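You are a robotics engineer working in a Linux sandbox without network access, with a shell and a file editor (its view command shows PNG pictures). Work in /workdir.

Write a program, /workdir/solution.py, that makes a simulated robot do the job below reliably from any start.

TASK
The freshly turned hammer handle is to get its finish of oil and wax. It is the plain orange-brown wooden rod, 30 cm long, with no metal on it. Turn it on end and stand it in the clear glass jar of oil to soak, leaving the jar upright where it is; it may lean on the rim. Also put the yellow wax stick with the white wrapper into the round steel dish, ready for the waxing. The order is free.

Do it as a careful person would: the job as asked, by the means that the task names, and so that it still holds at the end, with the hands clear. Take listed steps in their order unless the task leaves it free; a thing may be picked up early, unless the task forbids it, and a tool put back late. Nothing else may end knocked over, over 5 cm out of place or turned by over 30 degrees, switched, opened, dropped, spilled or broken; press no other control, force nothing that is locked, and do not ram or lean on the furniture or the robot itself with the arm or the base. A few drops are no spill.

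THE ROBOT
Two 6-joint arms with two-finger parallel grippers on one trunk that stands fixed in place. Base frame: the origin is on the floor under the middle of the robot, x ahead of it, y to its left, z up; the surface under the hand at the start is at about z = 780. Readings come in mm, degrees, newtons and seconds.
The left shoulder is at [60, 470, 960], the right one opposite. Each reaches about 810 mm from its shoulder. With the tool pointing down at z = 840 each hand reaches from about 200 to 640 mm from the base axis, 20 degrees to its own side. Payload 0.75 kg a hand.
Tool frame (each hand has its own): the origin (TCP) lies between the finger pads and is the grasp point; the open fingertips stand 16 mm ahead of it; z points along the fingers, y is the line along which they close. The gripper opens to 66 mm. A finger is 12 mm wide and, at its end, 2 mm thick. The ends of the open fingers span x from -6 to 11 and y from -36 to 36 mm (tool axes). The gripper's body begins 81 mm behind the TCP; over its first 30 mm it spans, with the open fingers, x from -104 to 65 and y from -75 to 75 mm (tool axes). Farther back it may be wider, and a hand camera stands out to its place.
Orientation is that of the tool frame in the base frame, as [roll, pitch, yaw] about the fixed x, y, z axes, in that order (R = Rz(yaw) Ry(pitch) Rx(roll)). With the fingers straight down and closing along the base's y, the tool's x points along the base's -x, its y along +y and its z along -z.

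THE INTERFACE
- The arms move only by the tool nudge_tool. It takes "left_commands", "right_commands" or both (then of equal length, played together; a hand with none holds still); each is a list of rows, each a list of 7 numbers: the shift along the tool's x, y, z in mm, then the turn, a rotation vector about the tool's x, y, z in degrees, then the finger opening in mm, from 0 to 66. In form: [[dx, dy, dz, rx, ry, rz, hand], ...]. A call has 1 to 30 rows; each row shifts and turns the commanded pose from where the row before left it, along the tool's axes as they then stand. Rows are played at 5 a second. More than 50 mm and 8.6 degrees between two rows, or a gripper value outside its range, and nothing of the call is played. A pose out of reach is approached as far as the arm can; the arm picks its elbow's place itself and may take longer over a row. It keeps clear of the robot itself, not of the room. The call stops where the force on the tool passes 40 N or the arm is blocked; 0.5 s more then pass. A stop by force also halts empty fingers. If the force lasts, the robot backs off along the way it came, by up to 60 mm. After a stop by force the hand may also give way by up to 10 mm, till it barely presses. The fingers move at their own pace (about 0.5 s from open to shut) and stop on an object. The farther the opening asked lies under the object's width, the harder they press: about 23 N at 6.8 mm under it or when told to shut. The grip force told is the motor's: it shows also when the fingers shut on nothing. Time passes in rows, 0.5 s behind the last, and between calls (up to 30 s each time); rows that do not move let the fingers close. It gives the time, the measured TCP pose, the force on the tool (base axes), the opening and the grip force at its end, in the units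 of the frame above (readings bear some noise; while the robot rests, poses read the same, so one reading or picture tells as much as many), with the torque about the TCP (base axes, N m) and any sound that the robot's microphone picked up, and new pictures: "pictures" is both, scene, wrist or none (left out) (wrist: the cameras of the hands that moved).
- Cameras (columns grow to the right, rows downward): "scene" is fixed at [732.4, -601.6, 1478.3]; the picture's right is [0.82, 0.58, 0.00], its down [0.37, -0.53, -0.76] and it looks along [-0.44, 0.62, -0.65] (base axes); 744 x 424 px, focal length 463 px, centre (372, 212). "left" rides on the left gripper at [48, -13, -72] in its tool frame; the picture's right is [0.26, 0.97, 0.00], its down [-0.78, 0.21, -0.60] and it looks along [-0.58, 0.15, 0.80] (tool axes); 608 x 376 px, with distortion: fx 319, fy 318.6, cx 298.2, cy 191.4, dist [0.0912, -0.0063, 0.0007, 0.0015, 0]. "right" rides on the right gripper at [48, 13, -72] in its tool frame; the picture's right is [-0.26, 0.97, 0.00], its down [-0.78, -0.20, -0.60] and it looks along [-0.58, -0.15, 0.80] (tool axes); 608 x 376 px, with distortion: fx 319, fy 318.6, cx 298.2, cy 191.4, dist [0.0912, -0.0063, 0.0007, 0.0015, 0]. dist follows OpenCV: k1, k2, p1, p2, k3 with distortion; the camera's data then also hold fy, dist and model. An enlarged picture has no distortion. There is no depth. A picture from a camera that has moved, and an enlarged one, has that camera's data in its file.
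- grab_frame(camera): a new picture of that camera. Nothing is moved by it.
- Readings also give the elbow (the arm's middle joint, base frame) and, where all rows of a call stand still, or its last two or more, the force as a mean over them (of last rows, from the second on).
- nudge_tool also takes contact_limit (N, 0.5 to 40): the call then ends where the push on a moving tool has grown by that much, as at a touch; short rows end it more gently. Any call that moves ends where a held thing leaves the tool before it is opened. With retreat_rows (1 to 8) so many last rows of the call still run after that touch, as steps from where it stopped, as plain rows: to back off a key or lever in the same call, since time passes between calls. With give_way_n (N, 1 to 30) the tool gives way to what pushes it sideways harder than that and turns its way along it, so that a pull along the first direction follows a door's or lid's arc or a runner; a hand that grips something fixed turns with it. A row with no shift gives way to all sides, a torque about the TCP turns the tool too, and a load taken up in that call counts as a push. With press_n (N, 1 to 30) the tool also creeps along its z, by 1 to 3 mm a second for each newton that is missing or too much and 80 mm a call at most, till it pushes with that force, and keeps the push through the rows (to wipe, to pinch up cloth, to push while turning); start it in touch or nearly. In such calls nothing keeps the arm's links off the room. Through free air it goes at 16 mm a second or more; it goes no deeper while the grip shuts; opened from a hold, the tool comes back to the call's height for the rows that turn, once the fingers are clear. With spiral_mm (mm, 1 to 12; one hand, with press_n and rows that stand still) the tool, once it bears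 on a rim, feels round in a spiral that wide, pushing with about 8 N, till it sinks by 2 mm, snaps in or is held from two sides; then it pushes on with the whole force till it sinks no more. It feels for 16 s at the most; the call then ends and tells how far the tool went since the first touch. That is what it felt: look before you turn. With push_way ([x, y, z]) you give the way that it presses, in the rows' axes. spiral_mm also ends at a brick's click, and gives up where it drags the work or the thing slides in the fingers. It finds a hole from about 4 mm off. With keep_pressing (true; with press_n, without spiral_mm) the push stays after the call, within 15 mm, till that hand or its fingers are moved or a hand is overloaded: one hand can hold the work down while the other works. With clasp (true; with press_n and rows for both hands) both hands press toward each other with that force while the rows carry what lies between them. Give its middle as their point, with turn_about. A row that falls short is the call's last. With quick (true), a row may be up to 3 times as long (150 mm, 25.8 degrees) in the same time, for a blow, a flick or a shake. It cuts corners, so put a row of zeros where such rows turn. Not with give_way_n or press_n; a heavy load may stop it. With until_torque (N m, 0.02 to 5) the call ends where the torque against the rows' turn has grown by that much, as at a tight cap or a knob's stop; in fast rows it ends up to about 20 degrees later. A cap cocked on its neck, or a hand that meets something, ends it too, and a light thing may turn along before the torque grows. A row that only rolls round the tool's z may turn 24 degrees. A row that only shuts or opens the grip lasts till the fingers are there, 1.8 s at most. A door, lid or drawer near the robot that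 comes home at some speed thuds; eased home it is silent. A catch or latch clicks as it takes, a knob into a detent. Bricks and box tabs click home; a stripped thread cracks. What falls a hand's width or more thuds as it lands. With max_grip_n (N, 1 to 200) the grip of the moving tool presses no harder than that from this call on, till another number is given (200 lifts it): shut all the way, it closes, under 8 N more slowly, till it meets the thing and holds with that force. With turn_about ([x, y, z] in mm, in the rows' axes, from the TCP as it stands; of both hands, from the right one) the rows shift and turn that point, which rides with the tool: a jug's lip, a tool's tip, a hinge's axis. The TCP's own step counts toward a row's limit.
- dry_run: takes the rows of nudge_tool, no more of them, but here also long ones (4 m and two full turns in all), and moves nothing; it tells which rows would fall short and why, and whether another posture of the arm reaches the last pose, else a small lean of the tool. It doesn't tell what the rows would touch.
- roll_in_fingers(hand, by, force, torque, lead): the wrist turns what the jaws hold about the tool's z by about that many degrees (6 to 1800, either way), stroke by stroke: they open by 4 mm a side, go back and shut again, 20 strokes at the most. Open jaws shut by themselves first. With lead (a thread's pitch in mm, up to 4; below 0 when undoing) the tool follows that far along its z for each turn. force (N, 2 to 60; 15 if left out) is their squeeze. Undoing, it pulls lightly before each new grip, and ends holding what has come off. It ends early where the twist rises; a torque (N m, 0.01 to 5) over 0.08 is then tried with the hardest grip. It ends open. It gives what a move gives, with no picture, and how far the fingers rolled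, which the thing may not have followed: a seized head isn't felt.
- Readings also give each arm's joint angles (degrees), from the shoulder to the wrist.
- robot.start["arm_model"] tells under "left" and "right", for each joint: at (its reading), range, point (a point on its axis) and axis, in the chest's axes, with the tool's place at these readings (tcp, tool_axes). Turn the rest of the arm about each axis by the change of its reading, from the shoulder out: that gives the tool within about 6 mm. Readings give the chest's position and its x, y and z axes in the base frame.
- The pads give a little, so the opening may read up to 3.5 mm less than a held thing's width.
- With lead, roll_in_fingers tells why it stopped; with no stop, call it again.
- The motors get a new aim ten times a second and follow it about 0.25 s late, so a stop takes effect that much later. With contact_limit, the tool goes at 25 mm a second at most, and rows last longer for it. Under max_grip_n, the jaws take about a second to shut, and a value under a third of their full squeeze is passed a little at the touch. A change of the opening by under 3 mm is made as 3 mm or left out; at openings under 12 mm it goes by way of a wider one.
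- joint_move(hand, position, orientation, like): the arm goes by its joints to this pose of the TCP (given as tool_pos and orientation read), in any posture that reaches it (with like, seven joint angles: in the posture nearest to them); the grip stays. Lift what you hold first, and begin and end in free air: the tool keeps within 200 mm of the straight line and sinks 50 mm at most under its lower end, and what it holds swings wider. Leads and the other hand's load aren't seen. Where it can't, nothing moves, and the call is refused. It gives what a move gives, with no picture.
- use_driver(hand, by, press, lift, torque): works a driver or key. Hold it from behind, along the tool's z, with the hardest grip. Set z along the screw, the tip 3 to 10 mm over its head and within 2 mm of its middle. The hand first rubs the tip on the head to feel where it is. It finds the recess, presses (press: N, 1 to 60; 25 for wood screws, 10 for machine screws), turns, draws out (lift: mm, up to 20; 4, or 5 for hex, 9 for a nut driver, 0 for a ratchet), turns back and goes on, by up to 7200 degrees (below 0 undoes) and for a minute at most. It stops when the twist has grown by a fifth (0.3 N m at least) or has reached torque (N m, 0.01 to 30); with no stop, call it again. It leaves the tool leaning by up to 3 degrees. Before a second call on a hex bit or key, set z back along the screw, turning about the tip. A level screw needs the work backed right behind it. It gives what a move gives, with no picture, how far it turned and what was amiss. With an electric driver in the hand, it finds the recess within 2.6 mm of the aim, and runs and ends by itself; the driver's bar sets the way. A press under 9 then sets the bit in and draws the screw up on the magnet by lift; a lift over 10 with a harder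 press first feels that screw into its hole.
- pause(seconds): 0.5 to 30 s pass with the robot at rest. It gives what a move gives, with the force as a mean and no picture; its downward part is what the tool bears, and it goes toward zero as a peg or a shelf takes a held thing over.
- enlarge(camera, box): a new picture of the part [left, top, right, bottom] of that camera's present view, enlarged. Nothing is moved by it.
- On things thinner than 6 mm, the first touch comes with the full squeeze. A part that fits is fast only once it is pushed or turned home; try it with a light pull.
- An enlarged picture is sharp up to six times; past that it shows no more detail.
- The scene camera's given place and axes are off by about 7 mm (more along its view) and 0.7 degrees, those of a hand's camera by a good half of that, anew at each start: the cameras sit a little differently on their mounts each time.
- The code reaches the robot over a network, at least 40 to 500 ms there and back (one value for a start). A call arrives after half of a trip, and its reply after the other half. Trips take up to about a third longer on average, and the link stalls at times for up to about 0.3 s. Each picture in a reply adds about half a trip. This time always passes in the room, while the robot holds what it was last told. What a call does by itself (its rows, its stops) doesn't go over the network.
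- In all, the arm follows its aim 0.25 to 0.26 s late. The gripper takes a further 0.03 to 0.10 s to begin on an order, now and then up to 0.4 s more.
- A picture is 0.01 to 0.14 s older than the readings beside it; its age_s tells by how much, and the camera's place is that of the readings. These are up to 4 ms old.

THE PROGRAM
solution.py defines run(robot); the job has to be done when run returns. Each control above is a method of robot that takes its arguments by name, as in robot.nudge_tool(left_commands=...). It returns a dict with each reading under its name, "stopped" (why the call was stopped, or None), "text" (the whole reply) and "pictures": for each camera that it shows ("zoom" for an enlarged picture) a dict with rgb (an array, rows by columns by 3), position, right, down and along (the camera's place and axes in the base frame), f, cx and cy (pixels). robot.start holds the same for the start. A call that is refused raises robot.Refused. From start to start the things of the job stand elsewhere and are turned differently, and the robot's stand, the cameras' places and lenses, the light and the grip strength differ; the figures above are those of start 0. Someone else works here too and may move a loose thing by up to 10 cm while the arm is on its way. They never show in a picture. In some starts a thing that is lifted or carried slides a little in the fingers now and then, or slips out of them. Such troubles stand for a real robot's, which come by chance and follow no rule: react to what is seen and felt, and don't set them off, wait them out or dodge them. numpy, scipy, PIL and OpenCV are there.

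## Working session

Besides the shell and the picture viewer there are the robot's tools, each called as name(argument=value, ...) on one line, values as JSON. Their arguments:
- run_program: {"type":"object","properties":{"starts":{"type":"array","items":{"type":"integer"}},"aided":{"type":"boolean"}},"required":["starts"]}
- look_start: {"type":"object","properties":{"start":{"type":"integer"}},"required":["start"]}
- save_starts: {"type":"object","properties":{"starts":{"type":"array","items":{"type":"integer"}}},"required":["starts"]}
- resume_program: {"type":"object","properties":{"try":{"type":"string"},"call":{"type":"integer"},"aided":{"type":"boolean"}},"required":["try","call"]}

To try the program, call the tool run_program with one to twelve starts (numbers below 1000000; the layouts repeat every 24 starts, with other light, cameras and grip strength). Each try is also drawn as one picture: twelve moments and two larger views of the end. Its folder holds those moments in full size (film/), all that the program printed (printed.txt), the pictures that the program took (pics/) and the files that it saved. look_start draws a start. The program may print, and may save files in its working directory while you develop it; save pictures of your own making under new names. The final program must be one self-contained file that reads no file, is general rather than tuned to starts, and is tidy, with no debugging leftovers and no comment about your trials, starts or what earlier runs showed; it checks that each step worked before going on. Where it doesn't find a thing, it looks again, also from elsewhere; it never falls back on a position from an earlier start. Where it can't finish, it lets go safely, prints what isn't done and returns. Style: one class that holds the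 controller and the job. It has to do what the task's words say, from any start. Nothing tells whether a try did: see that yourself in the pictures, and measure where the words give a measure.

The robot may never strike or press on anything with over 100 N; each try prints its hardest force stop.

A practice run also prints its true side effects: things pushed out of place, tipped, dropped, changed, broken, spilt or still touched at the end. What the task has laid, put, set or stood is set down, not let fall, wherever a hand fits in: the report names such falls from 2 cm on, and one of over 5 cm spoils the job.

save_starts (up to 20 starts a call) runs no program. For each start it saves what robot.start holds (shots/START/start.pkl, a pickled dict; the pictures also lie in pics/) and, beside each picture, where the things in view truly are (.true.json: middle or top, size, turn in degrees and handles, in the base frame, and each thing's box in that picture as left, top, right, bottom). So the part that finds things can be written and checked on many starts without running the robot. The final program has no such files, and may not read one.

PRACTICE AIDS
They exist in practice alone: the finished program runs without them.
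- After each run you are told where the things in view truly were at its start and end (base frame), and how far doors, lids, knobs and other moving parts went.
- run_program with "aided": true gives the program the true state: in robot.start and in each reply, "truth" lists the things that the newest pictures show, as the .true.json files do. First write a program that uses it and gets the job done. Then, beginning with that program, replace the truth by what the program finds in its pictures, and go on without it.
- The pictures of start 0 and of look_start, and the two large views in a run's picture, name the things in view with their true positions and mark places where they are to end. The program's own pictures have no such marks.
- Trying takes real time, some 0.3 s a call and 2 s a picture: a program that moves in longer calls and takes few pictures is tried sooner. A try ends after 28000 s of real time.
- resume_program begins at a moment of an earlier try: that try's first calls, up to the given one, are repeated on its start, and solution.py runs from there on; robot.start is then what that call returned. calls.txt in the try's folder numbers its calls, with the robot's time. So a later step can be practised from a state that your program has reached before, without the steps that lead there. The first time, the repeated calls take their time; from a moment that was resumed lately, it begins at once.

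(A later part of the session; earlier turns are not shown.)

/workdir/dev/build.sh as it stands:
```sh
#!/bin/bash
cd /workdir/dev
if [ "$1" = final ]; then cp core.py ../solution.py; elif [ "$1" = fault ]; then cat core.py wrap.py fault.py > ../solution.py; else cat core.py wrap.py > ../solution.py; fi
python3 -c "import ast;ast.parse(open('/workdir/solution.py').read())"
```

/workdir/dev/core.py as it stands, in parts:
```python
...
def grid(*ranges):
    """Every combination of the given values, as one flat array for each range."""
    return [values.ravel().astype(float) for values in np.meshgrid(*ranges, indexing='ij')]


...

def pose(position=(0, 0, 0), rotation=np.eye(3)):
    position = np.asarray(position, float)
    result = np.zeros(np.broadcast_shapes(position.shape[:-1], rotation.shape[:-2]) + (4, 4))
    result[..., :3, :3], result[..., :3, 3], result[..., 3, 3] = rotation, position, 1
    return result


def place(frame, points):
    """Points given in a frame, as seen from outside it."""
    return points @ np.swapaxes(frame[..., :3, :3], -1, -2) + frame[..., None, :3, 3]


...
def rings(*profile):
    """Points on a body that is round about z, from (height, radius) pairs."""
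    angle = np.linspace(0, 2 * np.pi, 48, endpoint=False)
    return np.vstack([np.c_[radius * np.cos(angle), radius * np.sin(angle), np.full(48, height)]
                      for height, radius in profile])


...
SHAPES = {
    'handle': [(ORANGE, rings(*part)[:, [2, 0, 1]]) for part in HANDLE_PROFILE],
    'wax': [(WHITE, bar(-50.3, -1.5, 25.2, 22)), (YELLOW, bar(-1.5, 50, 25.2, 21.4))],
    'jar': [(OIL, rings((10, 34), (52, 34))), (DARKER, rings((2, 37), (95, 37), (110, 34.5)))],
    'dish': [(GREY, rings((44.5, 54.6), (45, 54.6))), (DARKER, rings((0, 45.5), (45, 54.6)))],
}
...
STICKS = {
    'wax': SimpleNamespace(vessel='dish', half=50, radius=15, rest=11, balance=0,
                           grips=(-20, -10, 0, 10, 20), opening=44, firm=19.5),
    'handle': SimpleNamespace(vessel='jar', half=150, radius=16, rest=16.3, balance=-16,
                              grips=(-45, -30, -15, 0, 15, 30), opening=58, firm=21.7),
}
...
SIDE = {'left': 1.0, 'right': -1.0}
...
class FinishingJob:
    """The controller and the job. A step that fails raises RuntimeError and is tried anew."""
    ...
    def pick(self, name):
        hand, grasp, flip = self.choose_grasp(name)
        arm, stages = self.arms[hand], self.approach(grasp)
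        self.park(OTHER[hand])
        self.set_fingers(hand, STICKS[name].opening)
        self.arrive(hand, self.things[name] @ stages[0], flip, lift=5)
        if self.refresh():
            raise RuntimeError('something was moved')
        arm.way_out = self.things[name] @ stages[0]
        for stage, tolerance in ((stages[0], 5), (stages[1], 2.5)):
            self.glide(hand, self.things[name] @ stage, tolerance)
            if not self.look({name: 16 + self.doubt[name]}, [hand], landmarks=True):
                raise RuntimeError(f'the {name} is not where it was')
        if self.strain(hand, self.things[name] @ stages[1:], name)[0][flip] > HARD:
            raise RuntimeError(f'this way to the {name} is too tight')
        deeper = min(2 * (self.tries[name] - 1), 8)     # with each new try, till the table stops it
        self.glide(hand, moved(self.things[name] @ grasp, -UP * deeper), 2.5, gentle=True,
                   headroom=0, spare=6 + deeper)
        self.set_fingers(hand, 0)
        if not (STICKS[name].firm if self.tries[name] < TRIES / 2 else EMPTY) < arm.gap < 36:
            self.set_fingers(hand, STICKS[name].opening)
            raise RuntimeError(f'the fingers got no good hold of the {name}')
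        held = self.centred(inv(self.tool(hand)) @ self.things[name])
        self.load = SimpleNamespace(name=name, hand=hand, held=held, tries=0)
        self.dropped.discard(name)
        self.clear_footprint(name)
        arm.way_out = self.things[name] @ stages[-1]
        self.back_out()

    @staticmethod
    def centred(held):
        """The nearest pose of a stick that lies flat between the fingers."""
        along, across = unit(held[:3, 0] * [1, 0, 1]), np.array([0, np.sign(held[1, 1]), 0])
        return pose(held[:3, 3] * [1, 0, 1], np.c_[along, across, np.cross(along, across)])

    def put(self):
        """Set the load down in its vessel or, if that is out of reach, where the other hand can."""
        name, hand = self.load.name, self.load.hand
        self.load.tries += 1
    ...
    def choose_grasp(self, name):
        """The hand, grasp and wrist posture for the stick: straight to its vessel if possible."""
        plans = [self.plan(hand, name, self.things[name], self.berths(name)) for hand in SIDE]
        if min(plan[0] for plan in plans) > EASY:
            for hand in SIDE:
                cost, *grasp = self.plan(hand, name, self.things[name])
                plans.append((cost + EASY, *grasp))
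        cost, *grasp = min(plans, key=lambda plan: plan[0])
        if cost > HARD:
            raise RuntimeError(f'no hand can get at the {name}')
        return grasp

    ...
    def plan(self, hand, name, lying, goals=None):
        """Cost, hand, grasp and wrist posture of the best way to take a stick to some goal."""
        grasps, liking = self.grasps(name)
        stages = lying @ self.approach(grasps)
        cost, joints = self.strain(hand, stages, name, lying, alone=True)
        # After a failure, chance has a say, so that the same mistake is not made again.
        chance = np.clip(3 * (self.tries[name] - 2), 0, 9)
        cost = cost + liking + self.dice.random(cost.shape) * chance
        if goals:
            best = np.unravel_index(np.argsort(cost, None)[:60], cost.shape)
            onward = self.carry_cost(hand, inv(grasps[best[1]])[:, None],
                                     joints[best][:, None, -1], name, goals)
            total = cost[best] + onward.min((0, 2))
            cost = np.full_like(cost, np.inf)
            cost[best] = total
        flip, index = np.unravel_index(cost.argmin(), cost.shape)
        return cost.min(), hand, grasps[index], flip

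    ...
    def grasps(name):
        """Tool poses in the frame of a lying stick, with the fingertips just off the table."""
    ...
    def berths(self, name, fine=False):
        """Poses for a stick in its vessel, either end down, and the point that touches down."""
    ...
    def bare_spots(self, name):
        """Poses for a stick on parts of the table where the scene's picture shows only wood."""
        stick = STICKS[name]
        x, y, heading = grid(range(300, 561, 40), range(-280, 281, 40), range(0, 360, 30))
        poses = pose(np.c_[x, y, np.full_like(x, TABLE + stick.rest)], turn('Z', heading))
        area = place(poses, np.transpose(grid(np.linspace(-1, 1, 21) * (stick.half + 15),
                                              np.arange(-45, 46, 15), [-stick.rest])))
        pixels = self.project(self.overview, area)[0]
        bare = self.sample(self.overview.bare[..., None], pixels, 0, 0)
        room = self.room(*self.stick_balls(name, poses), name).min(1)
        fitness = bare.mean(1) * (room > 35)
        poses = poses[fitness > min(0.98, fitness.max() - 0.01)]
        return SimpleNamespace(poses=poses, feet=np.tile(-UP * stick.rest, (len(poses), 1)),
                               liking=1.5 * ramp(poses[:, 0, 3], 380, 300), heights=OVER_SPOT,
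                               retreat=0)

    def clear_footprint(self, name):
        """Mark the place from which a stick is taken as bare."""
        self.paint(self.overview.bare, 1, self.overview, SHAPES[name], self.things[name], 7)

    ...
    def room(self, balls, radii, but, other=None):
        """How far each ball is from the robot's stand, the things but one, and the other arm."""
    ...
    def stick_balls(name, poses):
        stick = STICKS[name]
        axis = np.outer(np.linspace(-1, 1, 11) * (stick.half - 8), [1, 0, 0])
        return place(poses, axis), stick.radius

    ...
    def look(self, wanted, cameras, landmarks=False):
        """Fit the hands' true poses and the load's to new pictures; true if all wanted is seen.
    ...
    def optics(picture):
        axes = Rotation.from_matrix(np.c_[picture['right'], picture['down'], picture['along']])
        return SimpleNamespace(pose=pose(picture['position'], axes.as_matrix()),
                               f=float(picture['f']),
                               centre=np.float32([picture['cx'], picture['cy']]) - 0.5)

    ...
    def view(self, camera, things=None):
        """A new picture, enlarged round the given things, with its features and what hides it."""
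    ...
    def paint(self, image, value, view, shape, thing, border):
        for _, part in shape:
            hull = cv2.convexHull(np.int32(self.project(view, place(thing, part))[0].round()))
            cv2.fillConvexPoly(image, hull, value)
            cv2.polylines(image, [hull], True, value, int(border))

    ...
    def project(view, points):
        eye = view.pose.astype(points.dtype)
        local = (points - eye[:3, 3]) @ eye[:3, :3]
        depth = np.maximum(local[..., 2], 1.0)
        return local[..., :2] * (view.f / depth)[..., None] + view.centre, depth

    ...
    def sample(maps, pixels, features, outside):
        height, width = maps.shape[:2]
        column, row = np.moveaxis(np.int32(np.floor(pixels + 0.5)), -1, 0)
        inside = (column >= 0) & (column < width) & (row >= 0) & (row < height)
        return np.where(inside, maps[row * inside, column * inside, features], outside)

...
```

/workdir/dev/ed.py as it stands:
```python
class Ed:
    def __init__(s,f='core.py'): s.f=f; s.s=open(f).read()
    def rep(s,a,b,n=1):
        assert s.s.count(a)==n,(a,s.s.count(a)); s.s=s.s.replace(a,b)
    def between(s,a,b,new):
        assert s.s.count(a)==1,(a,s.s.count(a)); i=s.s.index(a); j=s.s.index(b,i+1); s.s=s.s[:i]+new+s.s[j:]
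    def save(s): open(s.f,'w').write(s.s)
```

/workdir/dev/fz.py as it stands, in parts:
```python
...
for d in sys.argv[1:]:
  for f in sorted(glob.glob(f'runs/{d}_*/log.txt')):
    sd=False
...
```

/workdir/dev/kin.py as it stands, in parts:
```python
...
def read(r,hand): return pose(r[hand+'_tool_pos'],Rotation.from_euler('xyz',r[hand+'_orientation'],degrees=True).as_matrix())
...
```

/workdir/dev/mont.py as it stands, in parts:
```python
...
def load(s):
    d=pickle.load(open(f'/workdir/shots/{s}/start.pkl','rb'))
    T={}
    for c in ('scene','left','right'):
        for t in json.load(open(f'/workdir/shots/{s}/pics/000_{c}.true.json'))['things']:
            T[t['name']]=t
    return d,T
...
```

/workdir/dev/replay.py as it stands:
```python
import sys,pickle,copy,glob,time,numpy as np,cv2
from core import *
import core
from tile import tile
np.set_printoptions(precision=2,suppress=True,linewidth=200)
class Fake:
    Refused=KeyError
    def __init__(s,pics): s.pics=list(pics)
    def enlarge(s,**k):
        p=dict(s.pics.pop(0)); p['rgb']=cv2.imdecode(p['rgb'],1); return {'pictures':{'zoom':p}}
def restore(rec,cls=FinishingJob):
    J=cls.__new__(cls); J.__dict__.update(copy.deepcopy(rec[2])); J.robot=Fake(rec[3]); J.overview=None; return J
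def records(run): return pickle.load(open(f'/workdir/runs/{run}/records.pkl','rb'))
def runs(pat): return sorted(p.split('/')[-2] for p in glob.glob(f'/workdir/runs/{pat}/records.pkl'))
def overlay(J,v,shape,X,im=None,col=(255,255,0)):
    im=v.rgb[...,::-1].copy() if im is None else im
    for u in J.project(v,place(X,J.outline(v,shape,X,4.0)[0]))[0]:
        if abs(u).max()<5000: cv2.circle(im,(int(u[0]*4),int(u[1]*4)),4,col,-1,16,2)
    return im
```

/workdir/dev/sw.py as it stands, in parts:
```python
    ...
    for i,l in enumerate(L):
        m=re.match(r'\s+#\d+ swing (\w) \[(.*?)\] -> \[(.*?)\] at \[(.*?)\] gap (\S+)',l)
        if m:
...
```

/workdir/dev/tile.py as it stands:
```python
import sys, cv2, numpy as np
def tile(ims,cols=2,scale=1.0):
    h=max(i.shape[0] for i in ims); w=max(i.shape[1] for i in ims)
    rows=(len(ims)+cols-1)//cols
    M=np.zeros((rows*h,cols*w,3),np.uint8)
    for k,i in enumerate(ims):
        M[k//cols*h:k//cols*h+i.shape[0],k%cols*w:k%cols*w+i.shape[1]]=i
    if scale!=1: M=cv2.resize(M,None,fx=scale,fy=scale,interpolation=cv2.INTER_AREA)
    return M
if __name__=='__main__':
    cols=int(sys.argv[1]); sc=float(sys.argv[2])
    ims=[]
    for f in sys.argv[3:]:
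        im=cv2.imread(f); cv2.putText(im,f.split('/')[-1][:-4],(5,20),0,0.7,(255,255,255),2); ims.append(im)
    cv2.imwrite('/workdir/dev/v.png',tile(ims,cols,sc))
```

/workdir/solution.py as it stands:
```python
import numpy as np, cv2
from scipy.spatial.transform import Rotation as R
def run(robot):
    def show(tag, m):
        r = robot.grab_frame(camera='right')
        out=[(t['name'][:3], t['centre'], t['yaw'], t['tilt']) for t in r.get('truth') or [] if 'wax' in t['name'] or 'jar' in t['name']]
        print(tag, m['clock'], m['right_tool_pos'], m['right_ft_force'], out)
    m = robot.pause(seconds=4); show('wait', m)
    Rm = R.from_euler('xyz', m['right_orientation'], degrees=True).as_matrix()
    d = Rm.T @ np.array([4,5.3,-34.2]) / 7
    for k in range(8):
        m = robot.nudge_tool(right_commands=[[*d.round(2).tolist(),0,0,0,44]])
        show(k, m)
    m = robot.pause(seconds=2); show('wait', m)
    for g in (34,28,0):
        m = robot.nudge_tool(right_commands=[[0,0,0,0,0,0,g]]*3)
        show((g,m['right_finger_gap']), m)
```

View /workdir/dev/v.png

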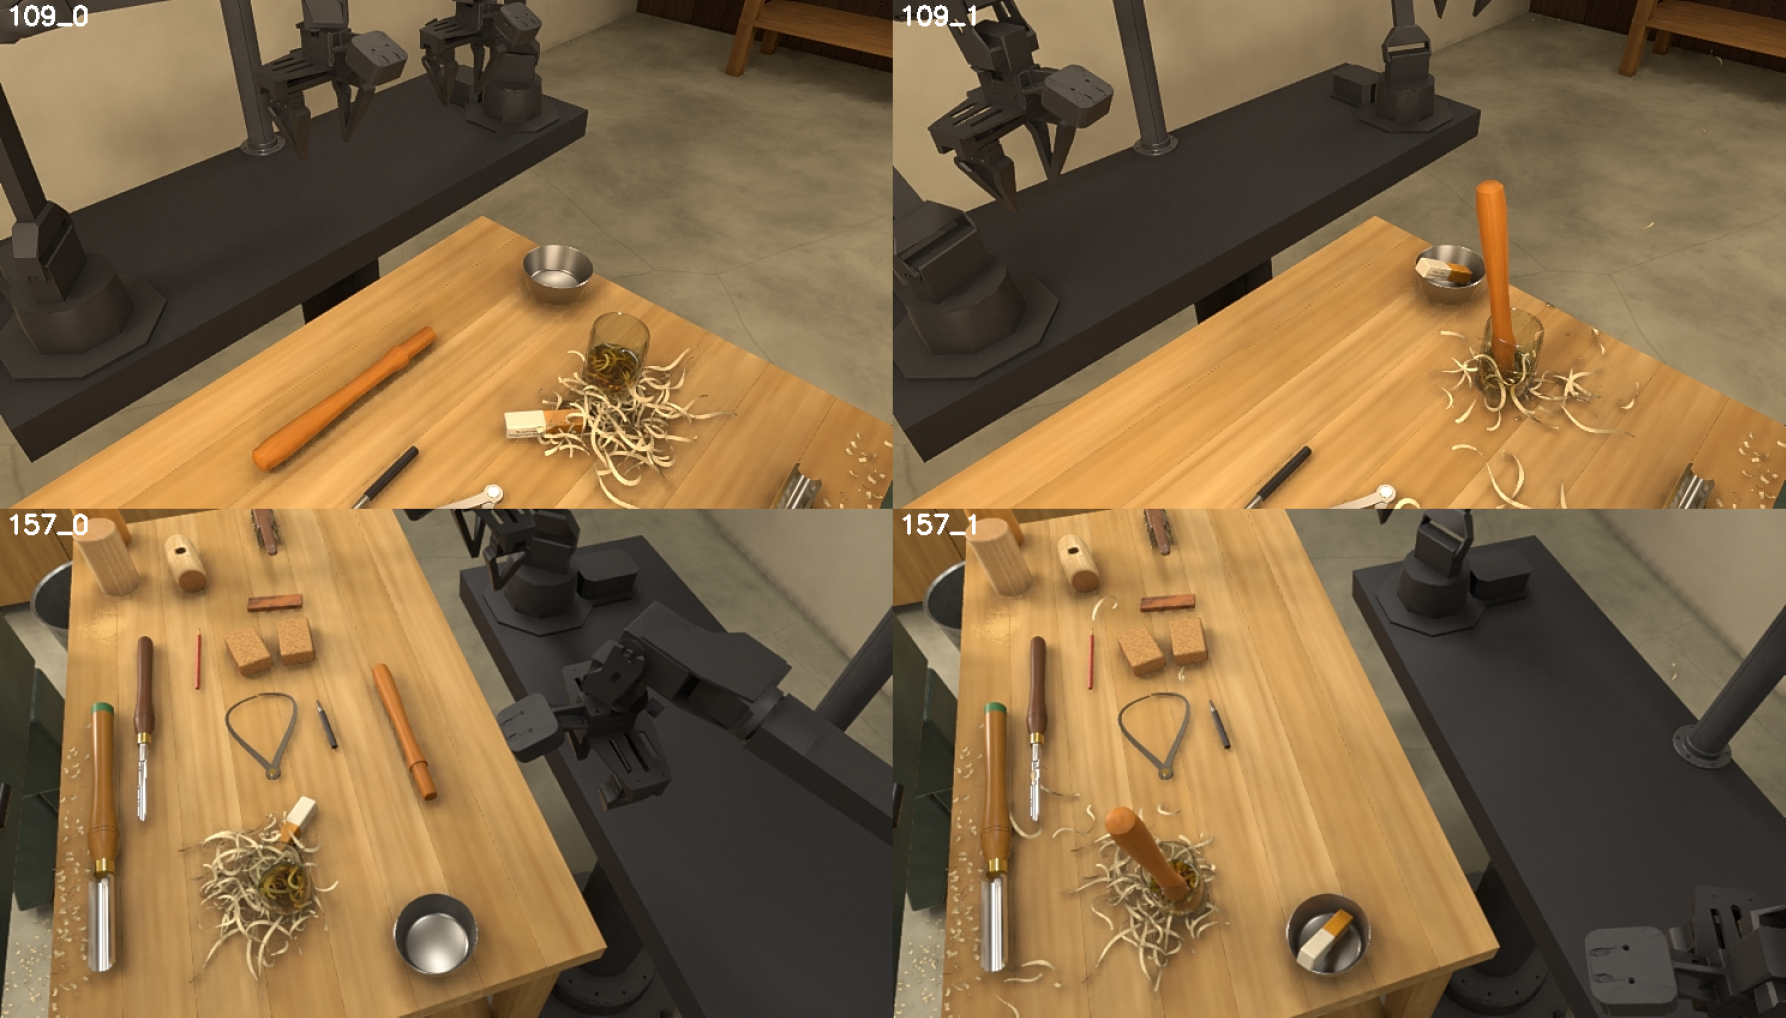

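```bash
cd /workdir/dev; cat > t_pile.py <<'E'
from replay import *
import json,re,collections,os
by=collections.defaultdict(list)
for d in sorted(glob.glob('/workdir/runs/0*_start*')):
    run=int(d.split('/')[-1][:3]); s=int(d.split('start')[1])
    if run<19 or run in (30,31,32,33,35) or not os.path.exists(d+'/log.txt'): continue
    j0=json.load(open(d+'/pics/000_scene.json'))
    out=[f for f in sorted(glob.glob(d+'/pics/*_zoom.json')) if (lambda j: abs(j['f']-j0['f'])<3 and norm(np.array(j['position'])-j0['position'])<5)(json.load(open(f)))]
    if len(out)<2: continue
    a,b=[cv2.imread(f.replace('.json','.png')).astype(np.float32) for f in (out[0],out[-1])]
    v=FinishingJob.optics(json.load(open(out[0])))
    t=open(d+'/log.txt').read()
    at=[np.array([float(x) for x in m.split()]) for m in re.findall(r'      at \[(.*?)\]',t)[:4]]
    if len(at)<4: continue
    # table area near the pile, minus jar/handle/wax
    hx=at[3][:2]-[393,-270]
    P=np.transpose(grid(np.arange(600,800,3)+hx[0]*0,np.arange(-200,60,3)+hx[1],[785.]))
    px=FinishingJob.project(v,P)[0]
    m=np.ones(a.shape[:2],np.uint8)
    for c,h,r in ((at[2],330,60),(at[1],20,60),(at[0],60,70)):
        q=FinishingJob.project(v,c+rings((0,r*.8),(h,r*1.6 if h>100 else r)))[0]
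        cv2.fillConvexPoly(m,cv2.convexHull(np.int32(q)),0)
    g=lambda im: (lambda l: l-cv2.GaussianBlur(l,(0,0),6))(cv2.GaussianBlur(np.log(im[...,0]+10),(0,0),1))
    diff=abs(g(a)-g(b))
    ok=FinishingJob.sample(m[...,None],px,0,0)>0
    by[s%24].append(f"{s}:{(FinishingJob.sample(diff[...,None],px,0,0)[ok]>0.12).mean()*100:.0f}")
for k in sorted(by): print(k,' '.join(by[k]))
E
python3 t_pile.py
```

```text
0 216:48 120:51 120:30 240:22 144:34
1 217:0 121:0 145:44
2 98:0 218:0 122:1 146:0
3 99:30 219:26 123:22 147:36
4 100:0 220:0 220:0 124:0 148:1
5 101:0 221:0 125:0 125:0 149:0 149:0
6 102:0 222:0 126:0 150:0
7 103:0 223:0 127:0 151:0
8 104:0 200:1 200:1 128:1 152:3
9 105:1 201:2 225:36 129:1 153:1
10 106:25 202:21 202:23 226:21 130:21 154:20
11 107:42 203:0 227:50 131:0 131:0 155:10
12 108:1 204:0 228:0 132:1 156:0
13 109:35 205:34 229:36 133:34 133:28 109:37 133:27 157:25
14 206:9 206:0 230:0 110:0 134:0 158:0
15 207:0 231:0 111:0 135:0
16 208:0 232:0 112:0 136:0
17 113:20 233:24 137:37 113:19 137:28
18 210:0 114:0 234:0 138:0
19 211:0 115:0 235:0 139:0
20 212:21 116:40 236:18 140:38 140:48
21 213:31 213:34 117:3 237:27 141:11
22 214:0 118:0 238:0 142:1
23 215:10 119:26 239:20 143:0 143:11 143:0
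```

```bash
cd /workdir/dev; cat > t_pile2.py <<'E'
from replay import *
import json,re,os
rows=[]
for name in sys.argv[1:]:
    d=sorted(glob.glob(f'/workdir/runs/0*_start{name}'))[-1]
    j0=json.load(open(d+'/pics/000_scene.json'))
    out=[f for f in sorted(glob.glob(d+'/pics/*_zoom.json')) if (lambda j: abs(j['f']-j0['f'])<3 and norm(np.array(j['position'])-j0['position'])<5)(json.load(open(f)))]
    v=FinishingJob.optics(json.load(open(out[0])))
    t=open(d+'/log.txt').read()
    at=[np.array([float(x) for x in m.split()]) for m in re.findall(r'      at \[(.*?)\]',t)[:4]]
    hx=at[3][:2]-[393,-270]
    X,Y=np.meshgrid(np.arange(430,850,1.6),np.arange(220,-260,-1.6)+hx[1]*0)
    px=FinishingJob.project(v,np.dstack([X,Y,X*0+785]))[0].astype(np.float32)
    ims=[cv2.remap(cv2.imread(f.replace('.json','.png')),px[...,0],px[...,1],1) for f in (out[0],out[1],out[-1])]
    im=np.hstack(ims); cv2.putText(im,f'{name} L{int(name)%24}',(3,15),0,0.55,(255,255,255),2); rows.append(im)
if len(rows)%2: rows.append(rows[0]*0)
cv2.imwrite('v.png',np.vstack([np.hstack(rows[i:i+2]) for i in range(0,len(rows),2)]))
E
python3 t_pile2.py 144 147 130 137 116 213 119 145 155 107
```

```text
(no output)
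```

View /workdir/dev/v.png

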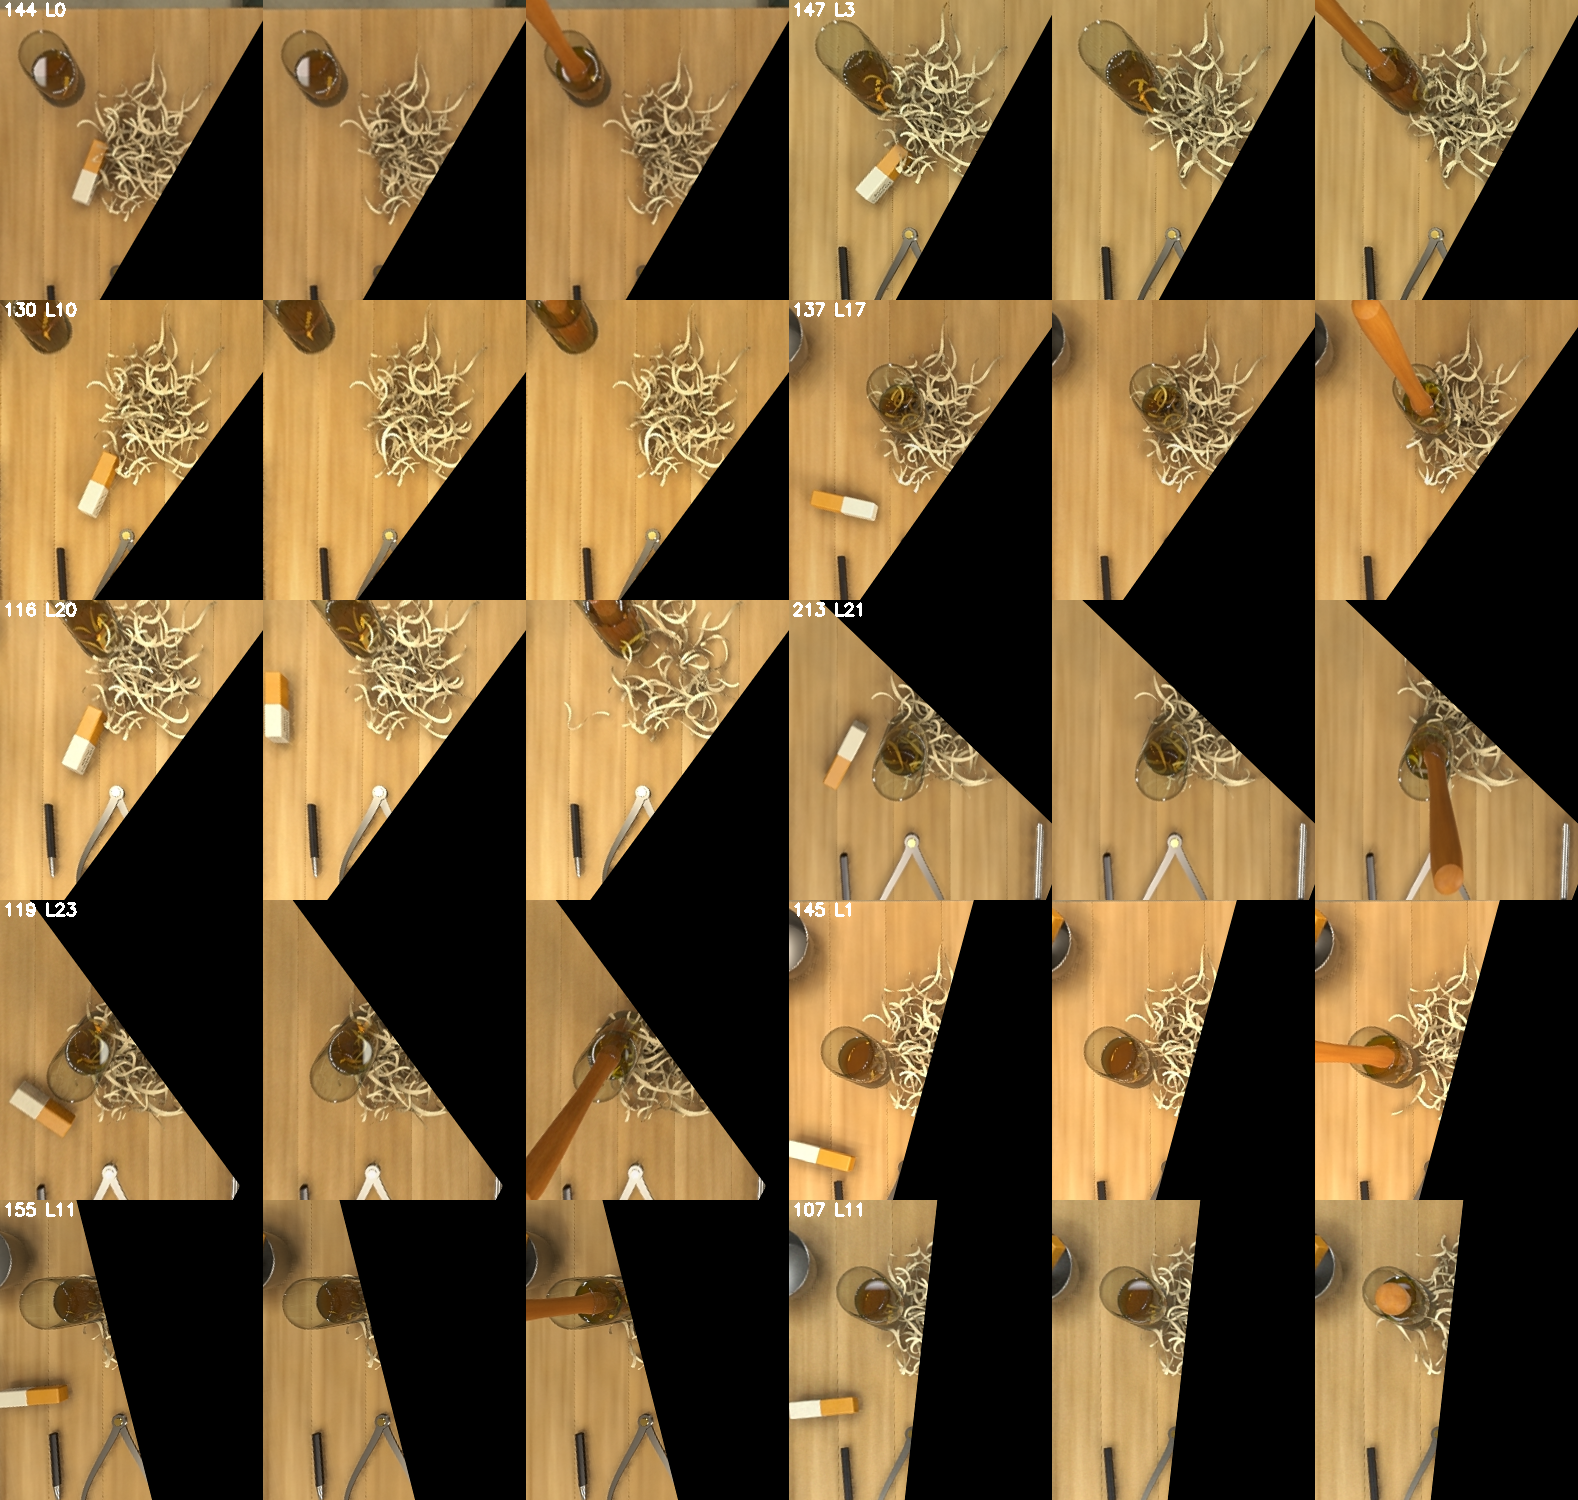

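```bash
cd /workdir/dev; cp core.py core_v10.py; python3 - <<'E'
from ed import Ed
e=Ed('core.py')
e.rep("grips=(-20, -10, 0, 10, 20), opening=44","grips=(-26, -13, 0, 13, 26), opening=44")
e.rep("""        cost = cost + liking + self.dice.random(cost.shape) * chance
""","""        litter = self.litter(lying @ pose(grasps[:, :3, 3] * [1, 0, 0]), 28, name)
        cost = cost + liking + 25 * (litter - litter.min()) + self.dice.random(cost.shape) * chance
""")
e.between("        area = place(poses, np.transpose(grid(np.linspace(-1, 1, 21)","        poses = poses[fitness >",
"""        room = self.room(*self.stick_balls(name, poses), name).min(1)
        fitness = (1 - self.litter(poses, stick.half + 15, name)) * (room > 35)
""")
e.between("    def clear_footprint(self, name):","    @staticmethod\n    def descent",
'''    def litter(self, poses, length, name):
        """The share of the table round each pose of a stick that is covered, as by shavings."""
        area = np.transpose(grid(np.linspace(-length, length, 21), np.linspace(-45, 45, 15),
                                 [-STICKS[name].rest]))
        pixels = self.project(self.overview, place(poses, area))[0]
        return 1 - self.sample(self.overview.bare[..., None], pixels, 0, 0).mean(-1)

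''')
e.rep("""        self.clear_footprint(name)
""","")
e.rep("""        plans = [self.plan(hand, name, self.things[name], self.berths(name)) for hand in SIDE]
""","""        self.paint(self.overview.bare, 1, self.overview, SHAPES[name], self.things[name], 5)
        plans = [self.plan(hand, name, self.things[name], self.berths(name)) for hand in SIDE]
""")
e.save()
E
cat > t_lit.py <<'E'
from replay import *
import json,re,os
import core_v10
def state(run,cls):
    R=records(run); k=[i for i,r in enumerate(R) if r[0]=='refresh'][0]
    J=restore(R[7],cls); J.look(*R[7][1])
    d=f'/workdir/runs/{run}'
    p=json.load(open(d+'/pics/003_zoom.json')); p['rgb']=cv2.imencode('.png',cv2.imread(d+'/pics/003_zoom.png')[...,::-1])[1]
    J.robot=Fake([p]); J.overview=J.view('scene'); J.tries['wax']=1
    return J
for run in sys.argv[1:]:
    out=[]
    for cls in (core_v10.FinishingJob,FinishingJob):
        J=state(run,cls)
        h,g,f=J.choose_grasp('wax'); z=g[:3,2]
        c=min(J.plan(hh,'wax',J.things['wax'],J.berths('wax'))[0] for hh in SIDE)
        out.append(f'{h[0]} at {g[0,3]:4.0f} tilt {np.degrees(np.arcsin(z[0])):3.0f} lean {np.degrees(np.arctan2(z[1],-z[2])):3.0f} direct {c:5.1f}')
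    lit=J.litter(J.things['wax']@pose(np.outer((-26,-13,0,13,26),[1,0,0])),28,'wax')
    print(run,int(run.split('start')[1])%24,' | '.join(out),lit,flush=True)
E
timeout 550 python3 t_lit.py 034_start133 034_start109 034_start157 028_start144 029_start147 034_start154 029_start140 024_start116 034_start156 034_start153 034_start152 034_start151 029_start146 034_start143 034_start149 034_start155
```

```text
034_start133 13 r at   10 tilt  20 lean   0 direct  10.5 | r at  -26 tilt  20 lean   0 direct  15.9 [0.03 0.09 0.15 0.25 0.32]
034_start109 13 r at   10 tilt  20 lean -12 direct  10.8 | r at  -26 tilt  20 lean   0 direct  15.3 [0.03 0.06 0.11 0.16 0.16]
034_start157 13 r at   10 tilt  20 lean   0 direct   8.7 | r at  -13 tilt  10 lean -12 direct   9.8 [0.02 0.03 0.08 0.11 0.23]
028_start144 0 r at  -20 tilt  20 lean -12 direct   7.2 | r at  -26 tilt  20 lean -12 direct   7.7 [0.06 0.12 0.17 0.2  0.24]
029_start147 3 r at  -20 tilt  20 lean -12 direct   8.7 | r at  -13 tilt  20 lean -12 direct   9.0 [0.01 0.   0.03 0.06 0.1 ]
034_start154 10 r at  -20 tilt  30 lean   0 direct  18.1 | r at  -13 tilt  30 lean   0 direct  18.2 [0.   0.   0.   0.06 0.1 ]
029_start140 20 r at  -20 tilt  30 lean -12 direct  48.8 | r at  -26 tilt  30 lean   0 direct  49.0 [0.   0.01 0.01 0.04 0.09]
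024_start116 20 r at  -20 tilt  30 lean -12 direct  67.9 | r at  -26 tilt  30 lean -12 direct  67.9 [0.   0.   0.   0.04 0.06]
034_start156 12 r at  -20 tilt  30 lean  12 direct  67.9 | r at  -26 tilt  30 lean   0 direct  70.2 [0.05 0.05 0.03 0.02 0.02]
034_start153 9 r at   20 tilt -20 lean -12 direct   6.9 | r at   13 tilt -20 lean -12 direct   6.9 [0. 0. 0. 0. 0.]
034_start152 8 r at    0 tilt  10 lean  12 direct   6.1 | r at  -13 tilt  10 lean  12 direct   7.2 [0.01 0.04 0.1  0.11 0.16]
034_start151 7 r at   10 tilt -10 lean   0 direct   4.5 | r at   13 tilt -10 lean   0 direct   4.8 [0. 0. 0. 0. 0.]
029_start146 2 r at   20 tilt  20 lean   0 direct   7.5 | r at  -13 tilt   0 lean  12 direct   7.9 [0.   0.02 0.05 0.05 0.07]
034_start143 23 r at  -10 tilt   0 lean  12 direct   5.3 | r at  -13 tilt -10 lean  12 direct   5.3 [0. 0. 0. 0. 0.]
034_start149 5 r at    0 tilt -20 lean  12 direct 119.2 | r at    0 tilt -20 lean  12 direct 119.2 [0.   0.   0.   0.01 0.01]
034_start155 11 r at    0 tilt  10 lean   0 direct   2.8 | r at    0 tilt  10 lean   0 direct   2.9 [0.   0.   0.   0.   0.01]
```

```bash
cd /workdir/dev; awk 'length>100' core.py; ./build.sh
```

```text
(no output)
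```

run_program(starts=[181,301,325,164,188,140,168,171,178,170,176,180])

```text
start 181: the program ran to its end; ended at 200 s after 150 calls; force stops 0; side effects: none; picture: runs/036_start181/film.png
truly, at the start (base frame, mm): hammer handle middle [393.0, -270.0, 796.0], turned 0.0 degrees; jar of finishing oil middle [630.0, -21.0, 835.0], turned 161.0 degrees; wax stick middle [606.0, -133.0, 791.0], turned 48.0 degrees; steel oil dish middle [452.0, 104.0, 803.0], turned 118.0 degrees; centre punch middle [517.0, -328.0, 786.0], turned -86.0 degrees
truly, at the end (base frame, mm): hammer handle middle [600.0, -18.0, 932.0], turned 37.0 degrees; jar of finishing oil middle [630.0, -21.0, 835.0], turned 159.0 degrees; wax stick middle [441.0, 97.0, 818.0], turned 66.0 degrees; steel oil dish middle [452.0, 104.0, 803.0], turned 118.0 degrees; centre punch middle [517.0, -328.0, 786.0], turned -86.0 degrees; coarse sanding block middle [530.0, -540.0, 795.0], turned -94.0 degrees
truly, parts that move: caliper leg turns from 0 (shut) to 45 (open) degrees: 0 at the start, 0 to 0 on the way, 0 at the end; banjo lock lever turns from 0 (shut) to 50 (open) degrees: -0 at the start, -0 to -0 on the way, -0 at the end; tool rest lock lever turns from 0 (shut) to 90 (open) degrees: 0 at the start, 0 to 0 on the way, 0 at the end; tool rest turns from -25 (shut) to 25 (open) degrees: -0 at the start, -0 to -0 on the way, -0 at the end; tool rest post slides from -24 (shut) to 25 (open) mm: -0 at the start, -0 to -0 on the way, -0 at the end
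Done: the wax is in the dish.
Done: the handle is in the jar.

start 301: the program ran to its end; ended at 252 s after 167 calls; force stops 0; side effects: none; picture: runs/036_start301/film.png
truly, at the start (base frame, mm): hammer handle middle [393.0, -270.0, 796.0], turned 0.0 degrees; jar of finishing oil middle [630.0, -21.0, 835.0], turned 161.0 degrees; wax stick middle [606.0, -133.0, 791.0], turned 48.0 degrees; steel oil dish middle [452.0, 104.0, 803.0], turned 118.0 degrees; centre punch middle [517.0, -328.0, 786.0], turned -86.0 degrees; caliper leg middle [596.0, -311.0, 784.0], turned to 0.0 degrees (shut 0.0, open 45.0); outside calipers middle [645.0, -336.0, 781.0], turned -90.0 degrees; coarse sanding block middle [530.0, -540.0, 795.0], turned -94.0 degrees
truly, at the end (base frame, mm): hammer handle middle [661.0, -14.0, 927.0], turned 33.0 degrees; jar of finishing oil middle [629.0, -23.0, 835.0], turned 158.0 degrees; wax stick middle [462.0, 99.0, 817.0], turned 123.0 degrees; steel oil dish middle [452.0, 104.0, 803.0], turned 118.0 degrees; centre punch middle [517.0, -328.0, 786.0], turned -86.0 degrees; coarse sanding block middle [530.0, -540.0, 795.0], turned -94.0 degrees
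truly, parts that move: caliper leg turns from 0 (shut) to 45 (open) degrees: 0 at the start, 0 to 0 on the way, 0 at the end; banjo lock lever turns from 0 (shut) to 50 (open) degrees: -0 at the start, -0 to -0 on the way, -0 at the end; tool rest lock lever turns from 0 (shut) to 90 (open) degrees: 0 at the start, 0 to 0 on the way, 0 at the end; tool rest turns from -25 (shut) to 25 (open) degrees: 0 at the start, 0 to 0 on the way, 0 at the end; tool rest post slides from -24 (shut) to 25 (open) mm: -0 at the start, -0 to -0 on the way, -0 at the end
Done: the wax is in the dish.
Done: the handle is in the jar.

start 325: the program ran to its end; ended at 808 s after 402 calls; force stops 0; side effects: none; picture: runs/036_start325/film.png
truly, at the start (base frame, mm): hammer handle middle [393.0, -270.0, 796.0], turned 0.0 degrees; jar of finishing oil middle [630.0, -21.0, 835.0], turned 161.0 degrees; wax stick middle [606.0, -133.0, 791.0], turned 48.0 degrees; steel oil dish middle [452.0, 104.0, 803.0], turned 118.0 degrees; centre punch middle [517.0, -328.0, 786.0], turned -86.0 degrees
truly, at the end (base frame, mm): hammer handle middle [664.0, -14.0, 927.0], turned 37.0 degrees; jar of finishing oil middle [631.0, -21.0, 835.0], turned 161.0 degrees; wax stick middle [455.0, 113.0, 817.0], turned 65.0 degrees; steel oil dish middle [452.0, 104.0, 803.0], turned 118.0 degrees; centre punch middle [517.0, -328.0, 786.0], turned -86.0 degrees; coarse sanding block middle [530.0, -540.0, 795.0], turned -94.0 degrees
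truly, parts that move: caliper leg turns from 0 (shut) to 45 (open) degrees: 0 at the start, 0 to 0 on the way, 0 at the end; left bench drawer slides from 0 (shut) to 340 (open) mm: 0 at the start, 0 to 0 on the way, 0 at the end; banjo lock lever turns from 0 (shut) to 50 (open) degrees: -0 at the start, -0 to -0 on the way, -0 at the end; tool rest lock lever turns from 0 (shut) to 90 (open) degrees: 0 at the start, 0 to 0 on the way, 0 at the end; tool rest turns from -25 (shut) to 25 (open) degrees: -0 at the start, -0 to -0 on the way, -0 at the end; tool rest post slides from -24 (shut) to 25 (open) mm: -0 at the start, -0 to -0 on the way, -0 at the end
Setback: the right hand cannot bring the wax any further
Setback: the right hand cannot bring the wax any further
Setback: the right hand cannot bring the wax any further
Setback: the right hand cannot bring the wax any further
Setback: the handle is not where it was
Done: the wax is in the dish.
Done: the handle is in the jar.

start 164: the program ran to its end; ended at 301 s after 184 calls; force stops 0; side effects: none; picture: runs/036_start164/film.png
truly, at the start (base frame, mm): hammer handle middle [393.0, -120.0, 796.0], turned 0.0 degrees; jar of finishing oil middle [593.0, 148.0, 835.0], turned -46.0 degrees; wax stick middle [573.0, -20.0, 791.0], turned 66.0 degrees; steel oil dish middle [366.0, 170.0, 803.0], turned 110.0 degrees; centre punch middle [517.0, -178.0, 786.0], turned -86.0 degrees; caliper leg middle [596.0, -161.0, 784.0], turned to 0.0 degrees (shut 0.0, open 45.0)
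truly, at the end (base frame, mm): hammer handle middle [600.0, 146.0, 934.0], turned -5.0 degrees; jar of finishing oil middle [593.0, 148.0, 835.0], turned -46.0 degrees; wax stick middle [365.0, 176.0, 816.0], turned 90.0 degrees; steel oil dish middle [366.0, 170.0, 803.0], turned 110.0 degrees; coarse sanding block middle [530.0, -390.0, 795.0], turned -94.0 degrees
truly, parts that move: caliper leg turns from 0 (shut) to 45 (open) degrees: 0 at the start, 0 to 0 on the way, 0 at the end
Setback: the wax or the dish was not where expected
Done: the wax is in the dish.
Done: the handle is in the jar.

start 188: the program ran to its end; ended at 215 s after 167 calls; force stops 0; side effects: none; picture: runs/036_start188/film.png
truly, at the start (base frame, mm): hammer handle middle [393.0, -120.0, 796.0], turned 0.0 degrees; jar of finishing oil middle [593.0, 148.0, 835.0], turned -46.0 degrees; wax stick middle [573.0, -20.0, 791.0], turned 66.0 degrees; steel oil dish middle [366.0, 170.0, 803.0], turned 110.0 degrees; centre punch middle [517.0, -178.0, 786.0], turned -86.0 degrees; caliper leg middle [596.0, -161.0, 784.0], turned to 0.0 degrees (shut 0.0, open 45.0)
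truly, at the end (base frame, mm): hammer handle middle [597.0, 144.0, 934.0], turned -5.0 degrees; jar of finishing oil middle [593.0, 148.0, 835.0], turned -46.0 degrees; wax stick middle [361.0, 160.0, 817.0], turned 62.0 degrees; steel oil dish middle [366.0, 170.0, 803.0], turned 110.0 degrees; coarse sanding block middle [530.0, -390.0, 795.0], turned -94.0 degrees
truly, parts that move: caliper leg turns from 0 (shut) to 45 (open) degrees: 0 at the start, 0 to 0 on the way, 0 at the end
Done: the wax is in the dish.
Done: the handle is in the jar.

start 140: the program ran to its end; ended at 249 s after 161 calls; force stops 0; side effects: none; picture: runs/036_start140/film.png
truly, at the start (base frame, mm): hammer handle middle [393.0, -120.0, 796.0], turned 0.0 degrees; jar of finishing oil middle [593.0, 148.0, 835.0], turned -46.0 degrees; wax stick middle [573.0, -20.0, 791.0], turned 66.0 degrees; steel oil dish middle [366.0, 170.0, 803.0], turned 110.0 degrees; centre punch middle [517.0, -178.0, 786.0], turned -86.0 degrees
truly, at the end (base frame, mm): hammer handle middle [601.0, 147.0, 934.0], turned -4.0 degrees; jar of finishing oil middle [593.0, 148.0, 835.0], turned -47.0 degrees; wax stick middle [366.0, 174.0, 816.0], turned 74.0 degrees; steel oil dish middle [366.0, 169.0, 803.0], turned 110.0 degrees; coarse sanding block middle [530.0, -390.0, 795.0], turned -94.0 degrees
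truly, parts that move: caliper leg turns from 0 (shut) to 45 (open) degrees: 0 at the start, 0 to 0 on the way, 0 at the end
Done: the wax is in the dish.
Done: the handle is in the jar.

start 168: the program ran to its end; ended at 184 s after 121 calls; force stops 1, the hardest at 40 N; side effects: none; picture: runs/036_start168/film.png
truly, at the start (base frame, mm): hammer handle middle [393.0, -220.0, 796.0], turned 0.0 degrees; jar of finishing oil middle [532.0, 104.0, 835.0], turned 59.0 degrees; wax stick middle [580.0, -40.0, 791.0], turned 70.0 degrees; steel oil dish middle [297.0, 132.0, 803.0], turned -40.0 degrees; centre punch middle [517.0, -278.0, 786.0], turned -86.0 degrees
truly, at the end (base frame, mm): hammer handle middle [531.0, 99.0, 934.0], turned 77.0 degrees; jar of finishing oil middle [532.0, 104.0, 835.0], turned 59.0 degrees; wax stick middle [298.0, 137.0, 816.0], turned -108.0 degrees; steel oil dish middle [297.0, 131.0, 803.0], turned -40.0 degrees; coarse sanding block middle [530.0, -490.0, 795.0], turned -94.0 degrees; centre punch middle [517.0, -278.0, 786.0], turned -86.0 degrees
truly, parts that move: caliper leg turns from 0 (shut) to 45 (open) degrees: 0 at the start, 0 to 0 on the way, 0 at the end; banjo lock lever turns from 0 (shut) to 50 (open) degrees: -0 at the start, -0 to -0 on the way, -0 at the end; tool rest lock lever turns from 0 (shut) to 90 (open) degrees: 0 at the start, 0 to 0 on the way, 0 at the end
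Setback: the right arm was stopped: stopped (right hand): the force on the tool passed its limit at 40 N (the readings are from after the stop); the commanded pose is now the measured one
Done: the wax is in the dish.
Done: the handle is in the jar.

start 171: the program ran to its end; ended at 159 s after 112 calls; force stops 0; side effects: none; picture: runs/036_start171/film.png
truly, at the start (base frame, mm): hammer handle middle [393.0, -170.0, 796.0], turned 0.0 degrees; jar of finishing oil middle [577.0, 80.0, 835.0], turned -138.0 degrees; wax stick middle [584.0, -53.0, 791.0], turned 49.0 degrees; steel oil dish middle [330.0, 113.0, 803.0], turned -9.0 degrees; centre punch middle [517.0, -228.0, 786.0], turned -86.0 degrees; caliper leg middle [596.0, -212.0, 784.0], turned to 0.0 degrees (shut 0.0, open 45.0)
truly, at the end (base frame, mm): hammer handle middle [572.0, 79.0, 934.0], turned 63.0 degrees; jar of finishing oil middle [577.0, 80.0, 835.0], turned -139.0 degrees; wax stick middle [328.0, 118.0, 816.0], turned -88.0 degrees; steel oil dish middle [330.0, 113.0, 803.0], turned -9.0 degrees; coarse sanding block middle [530.0, -440.0, 795.0], turned -94.0 degrees; centre punch middle [517.0, -228.0, 786.0], turned -86.0 degrees
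truly, parts that move: caliper leg turns from 0 (shut) to 45 (open) degrees: 0 at the start, 0 to 0 on the way, 0 at the end; banjo lock lever turns from 0 (shut) to 50 (open) degrees: -0 at the start, -0 to -0 on the way, -0 at the end; tool rest lock lever turns from 0 (shut) to 90 (open) degrees: -0 at the start, -0 to -0 on the way, -0 at the end; left bench drawer slides from 0 (shut) to 340 (open) mm: 0 at the start, 0 to 0 on the way, 0 at the end
Done: the wax is in the dish.
Done: the handle is in the jar.

start 178: the program ran to its end; ended at 251 s after 156 calls; force stops 0; side effects: none; picture: runs/036_start178/film.png
truly, at the start (base frame, mm): hammer handle middle [393.0, -170.0, 796.0], turned 0.0 degrees; jar of finishing oil middle [492.0, 182.0, 835.0], turned -155.0 degrees; wax stick middle [578.0, -69.0, 791.0], turned 66.0 degrees; steel oil dish middle [354.0, 194.0, 803.0], turned -128.0 degrees; centre punch middle [517.0, -228.0, 786.0], turned -86.0 degrees
truly, at the end (base frame, mm): hammer handle middle [490.0, 181.0, 934.0], turned 75.0 degrees; jar of finishing oil middle [492.0, 182.0, 835.0], turned -155.0 degrees; wax stick middle [349.0, 186.0, 817.0], turned 46.0 degrees; steel oil dish middle [354.0, 194.0, 803.0], turned -128.0 degrees; coarse sanding block middle [530.0, -440.0, 795.0], turned -94.0 degrees
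truly, parts that move: caliper leg turns from 0 (shut) to 45 (open) degrees: 0 at the start, 0 to 0 on the way, 0 at the end; banjo lock lever turns from 0 (shut) to 50 (open) degrees: -0 at the start, -0 to -0 on the way, -0 at the end; right bench drawer slides from 0 (shut) to 340 (open) mm: 0 at the start, 0 to 0 on the way, 0 at the end
Done: the wax is in the dish.
Done: the handle is in the jar.

start 170: the program ran to its end; ended at 177 s after 117 calls; force stops 0; side effects: none; picture: runs/036_start170/film.png
truly, at the start (base frame, mm): hammer handle middle [393.0, -220.0, 796.0], turned 0.0 degrees; jar of finishing oil middle [491.0, 25.0, 835.0], turned 100.0 degrees; wax stick middle [581.0, -130.0, 791.0], turned -17.0 degrees; steel oil dish middle [396.0, 149.0, 803.0], turned 10.0 degrees; centre punch middle [517.0, -278.0, 786.0], turned -86.0 degrees; caliper leg middle [596.0, -262.0, 784.0], turned to 0.0 degrees (shut 0.0, open 45.0); outside calipers middle [645.0, -286.0, 781.0], turned -90.0 degrees
truly, at the end (base frame, mm): hammer handle middle [490.0, 26.0, 934.0], turned 28.0 degrees; jar of finishing oil middle [491.0, 25.0, 835.0], turned 100.0 degrees; wax stick middle [398.0, 154.0, 816.0], turned -104.0 degrees; steel oil dish middle [396.0, 149.0, 803.0], turned 10.0 degrees; coarse sanding block middle [530.0, -490.0, 795.0], turned -94.0 degrees; centre punch middle [517.0, -278.0, 786.0], turned -86.0 degrees
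truly, parts that move: caliper leg turns from 0 (shut) to 45 (open) degrees: 0 at the start, 0 to 0 on the way, 0 at the end
Done: the wax is in the dish.
Done: the handle is in the jar.

start 176: the program ran to its end; ended at 156 s after 115 calls; force stops 0; side effects: none; picture: runs/036_start176/film.png
truly, at the start (base frame, mm): hammer handle middle [393.0, -220.0, 796.0], turned 0.0 degrees; jar of finishing oil middle [574.0, 76.0, 835.0], turned 132.0 degrees; wax stick middle [581.0, -108.0, 791.0], turned -27.0 degrees; steel oil dish middle [301.0, 169.0, 803.0], turned -1.0 degrees; centre punch middle [517.0, -278.0, 786.0], turned -86.0 degrees
truly, at the end (base frame, mm): hammer handle middle [574.0, 76.0, 934.0], turned 47.0 degrees; jar of finishing oil middle [574.0, 76.0, 835.0], turned 132.0 degrees; wax stick middle [300.0, 174.0, 816.0], turned -89.0 degrees; steel oil dish middle [301.0, 169.0, 803.0], turned -1.0 degrees; coarse sanding block middle [530.0, -490.0, 795.0], turned -94.0 degrees; centre punch middle [517.0, -278.0, 786.0], turned -86.0 degrees
truly, parts that move: caliper leg turns from 0 (shut) to 45 (open) degrees: 0 at the start, 0 to 0 on the way, 0 at the end; banjo lock lever turns from 0 (shut) to 50 (open) degrees: -0 at the start, -0 to -0 on the way, -0 at the end; tool rest lock lever turns from 0 (shut) to 90 (open) degrees: 0 at the start, 0 to 0 on the way, 0 at the end
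Done: the wax is in the dish.
Done: the handle is in the jar.

start 180: the program ran to its end; ended at 293 s after 166 calls; force stops 0; side effects: none; picture: runs/036_start180/film.png
truly, at the start (base frame, mm): hammer handle middle [393.0, -170.0, 796.0], turned 0.0 degrees; jar of finishing oil middle [513.0, 13.0, 835.0], turned 101.0 degrees; wax stick middle [640.0, -104.0, 791.0], turned 7.0 degrees; steel oil dish middle [382.0, 209.0, 803.0], turned -28.0 degrees; centre punch middle [517.0, -228.0, 786.0], turned -86.0 degrees; caliper leg middle [596.0, -211.0, 784.0], turned to 0.0 degrees (shut 0.0, open 45.0); outside calipers middle [645.0, -236.0, 781.0], turned -90.0 degrees
truly, at the end (base frame, mm): hammer handle middle [512.0, 13.0, 934.0], turned 31.0 degrees; jar of finishing oil middle [513.0, 13.0, 835.0], turned 100.0 degrees; wax stick middle [365.0, 210.0, 819.0], turned 2.0 degrees; steel oil dish middle [381.0, 209.0, 803.0], turned -28.0 degrees; coarse sanding block middle [530.0, -440.0, 795.0], turned -94.0 degrees
truly, parts that move: caliper leg turns from 0 (shut) to 45 (open) degrees: 0 at the start, 0 to 0 on the way, 0 at the end; banjo lock lever turns from 0 (shut) to 50 (open) degrees: -0 at the start, -0 to -0 on the way, -0 at the end
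Done: the wax is in the dish.
Done: the handle is in the jar.
```

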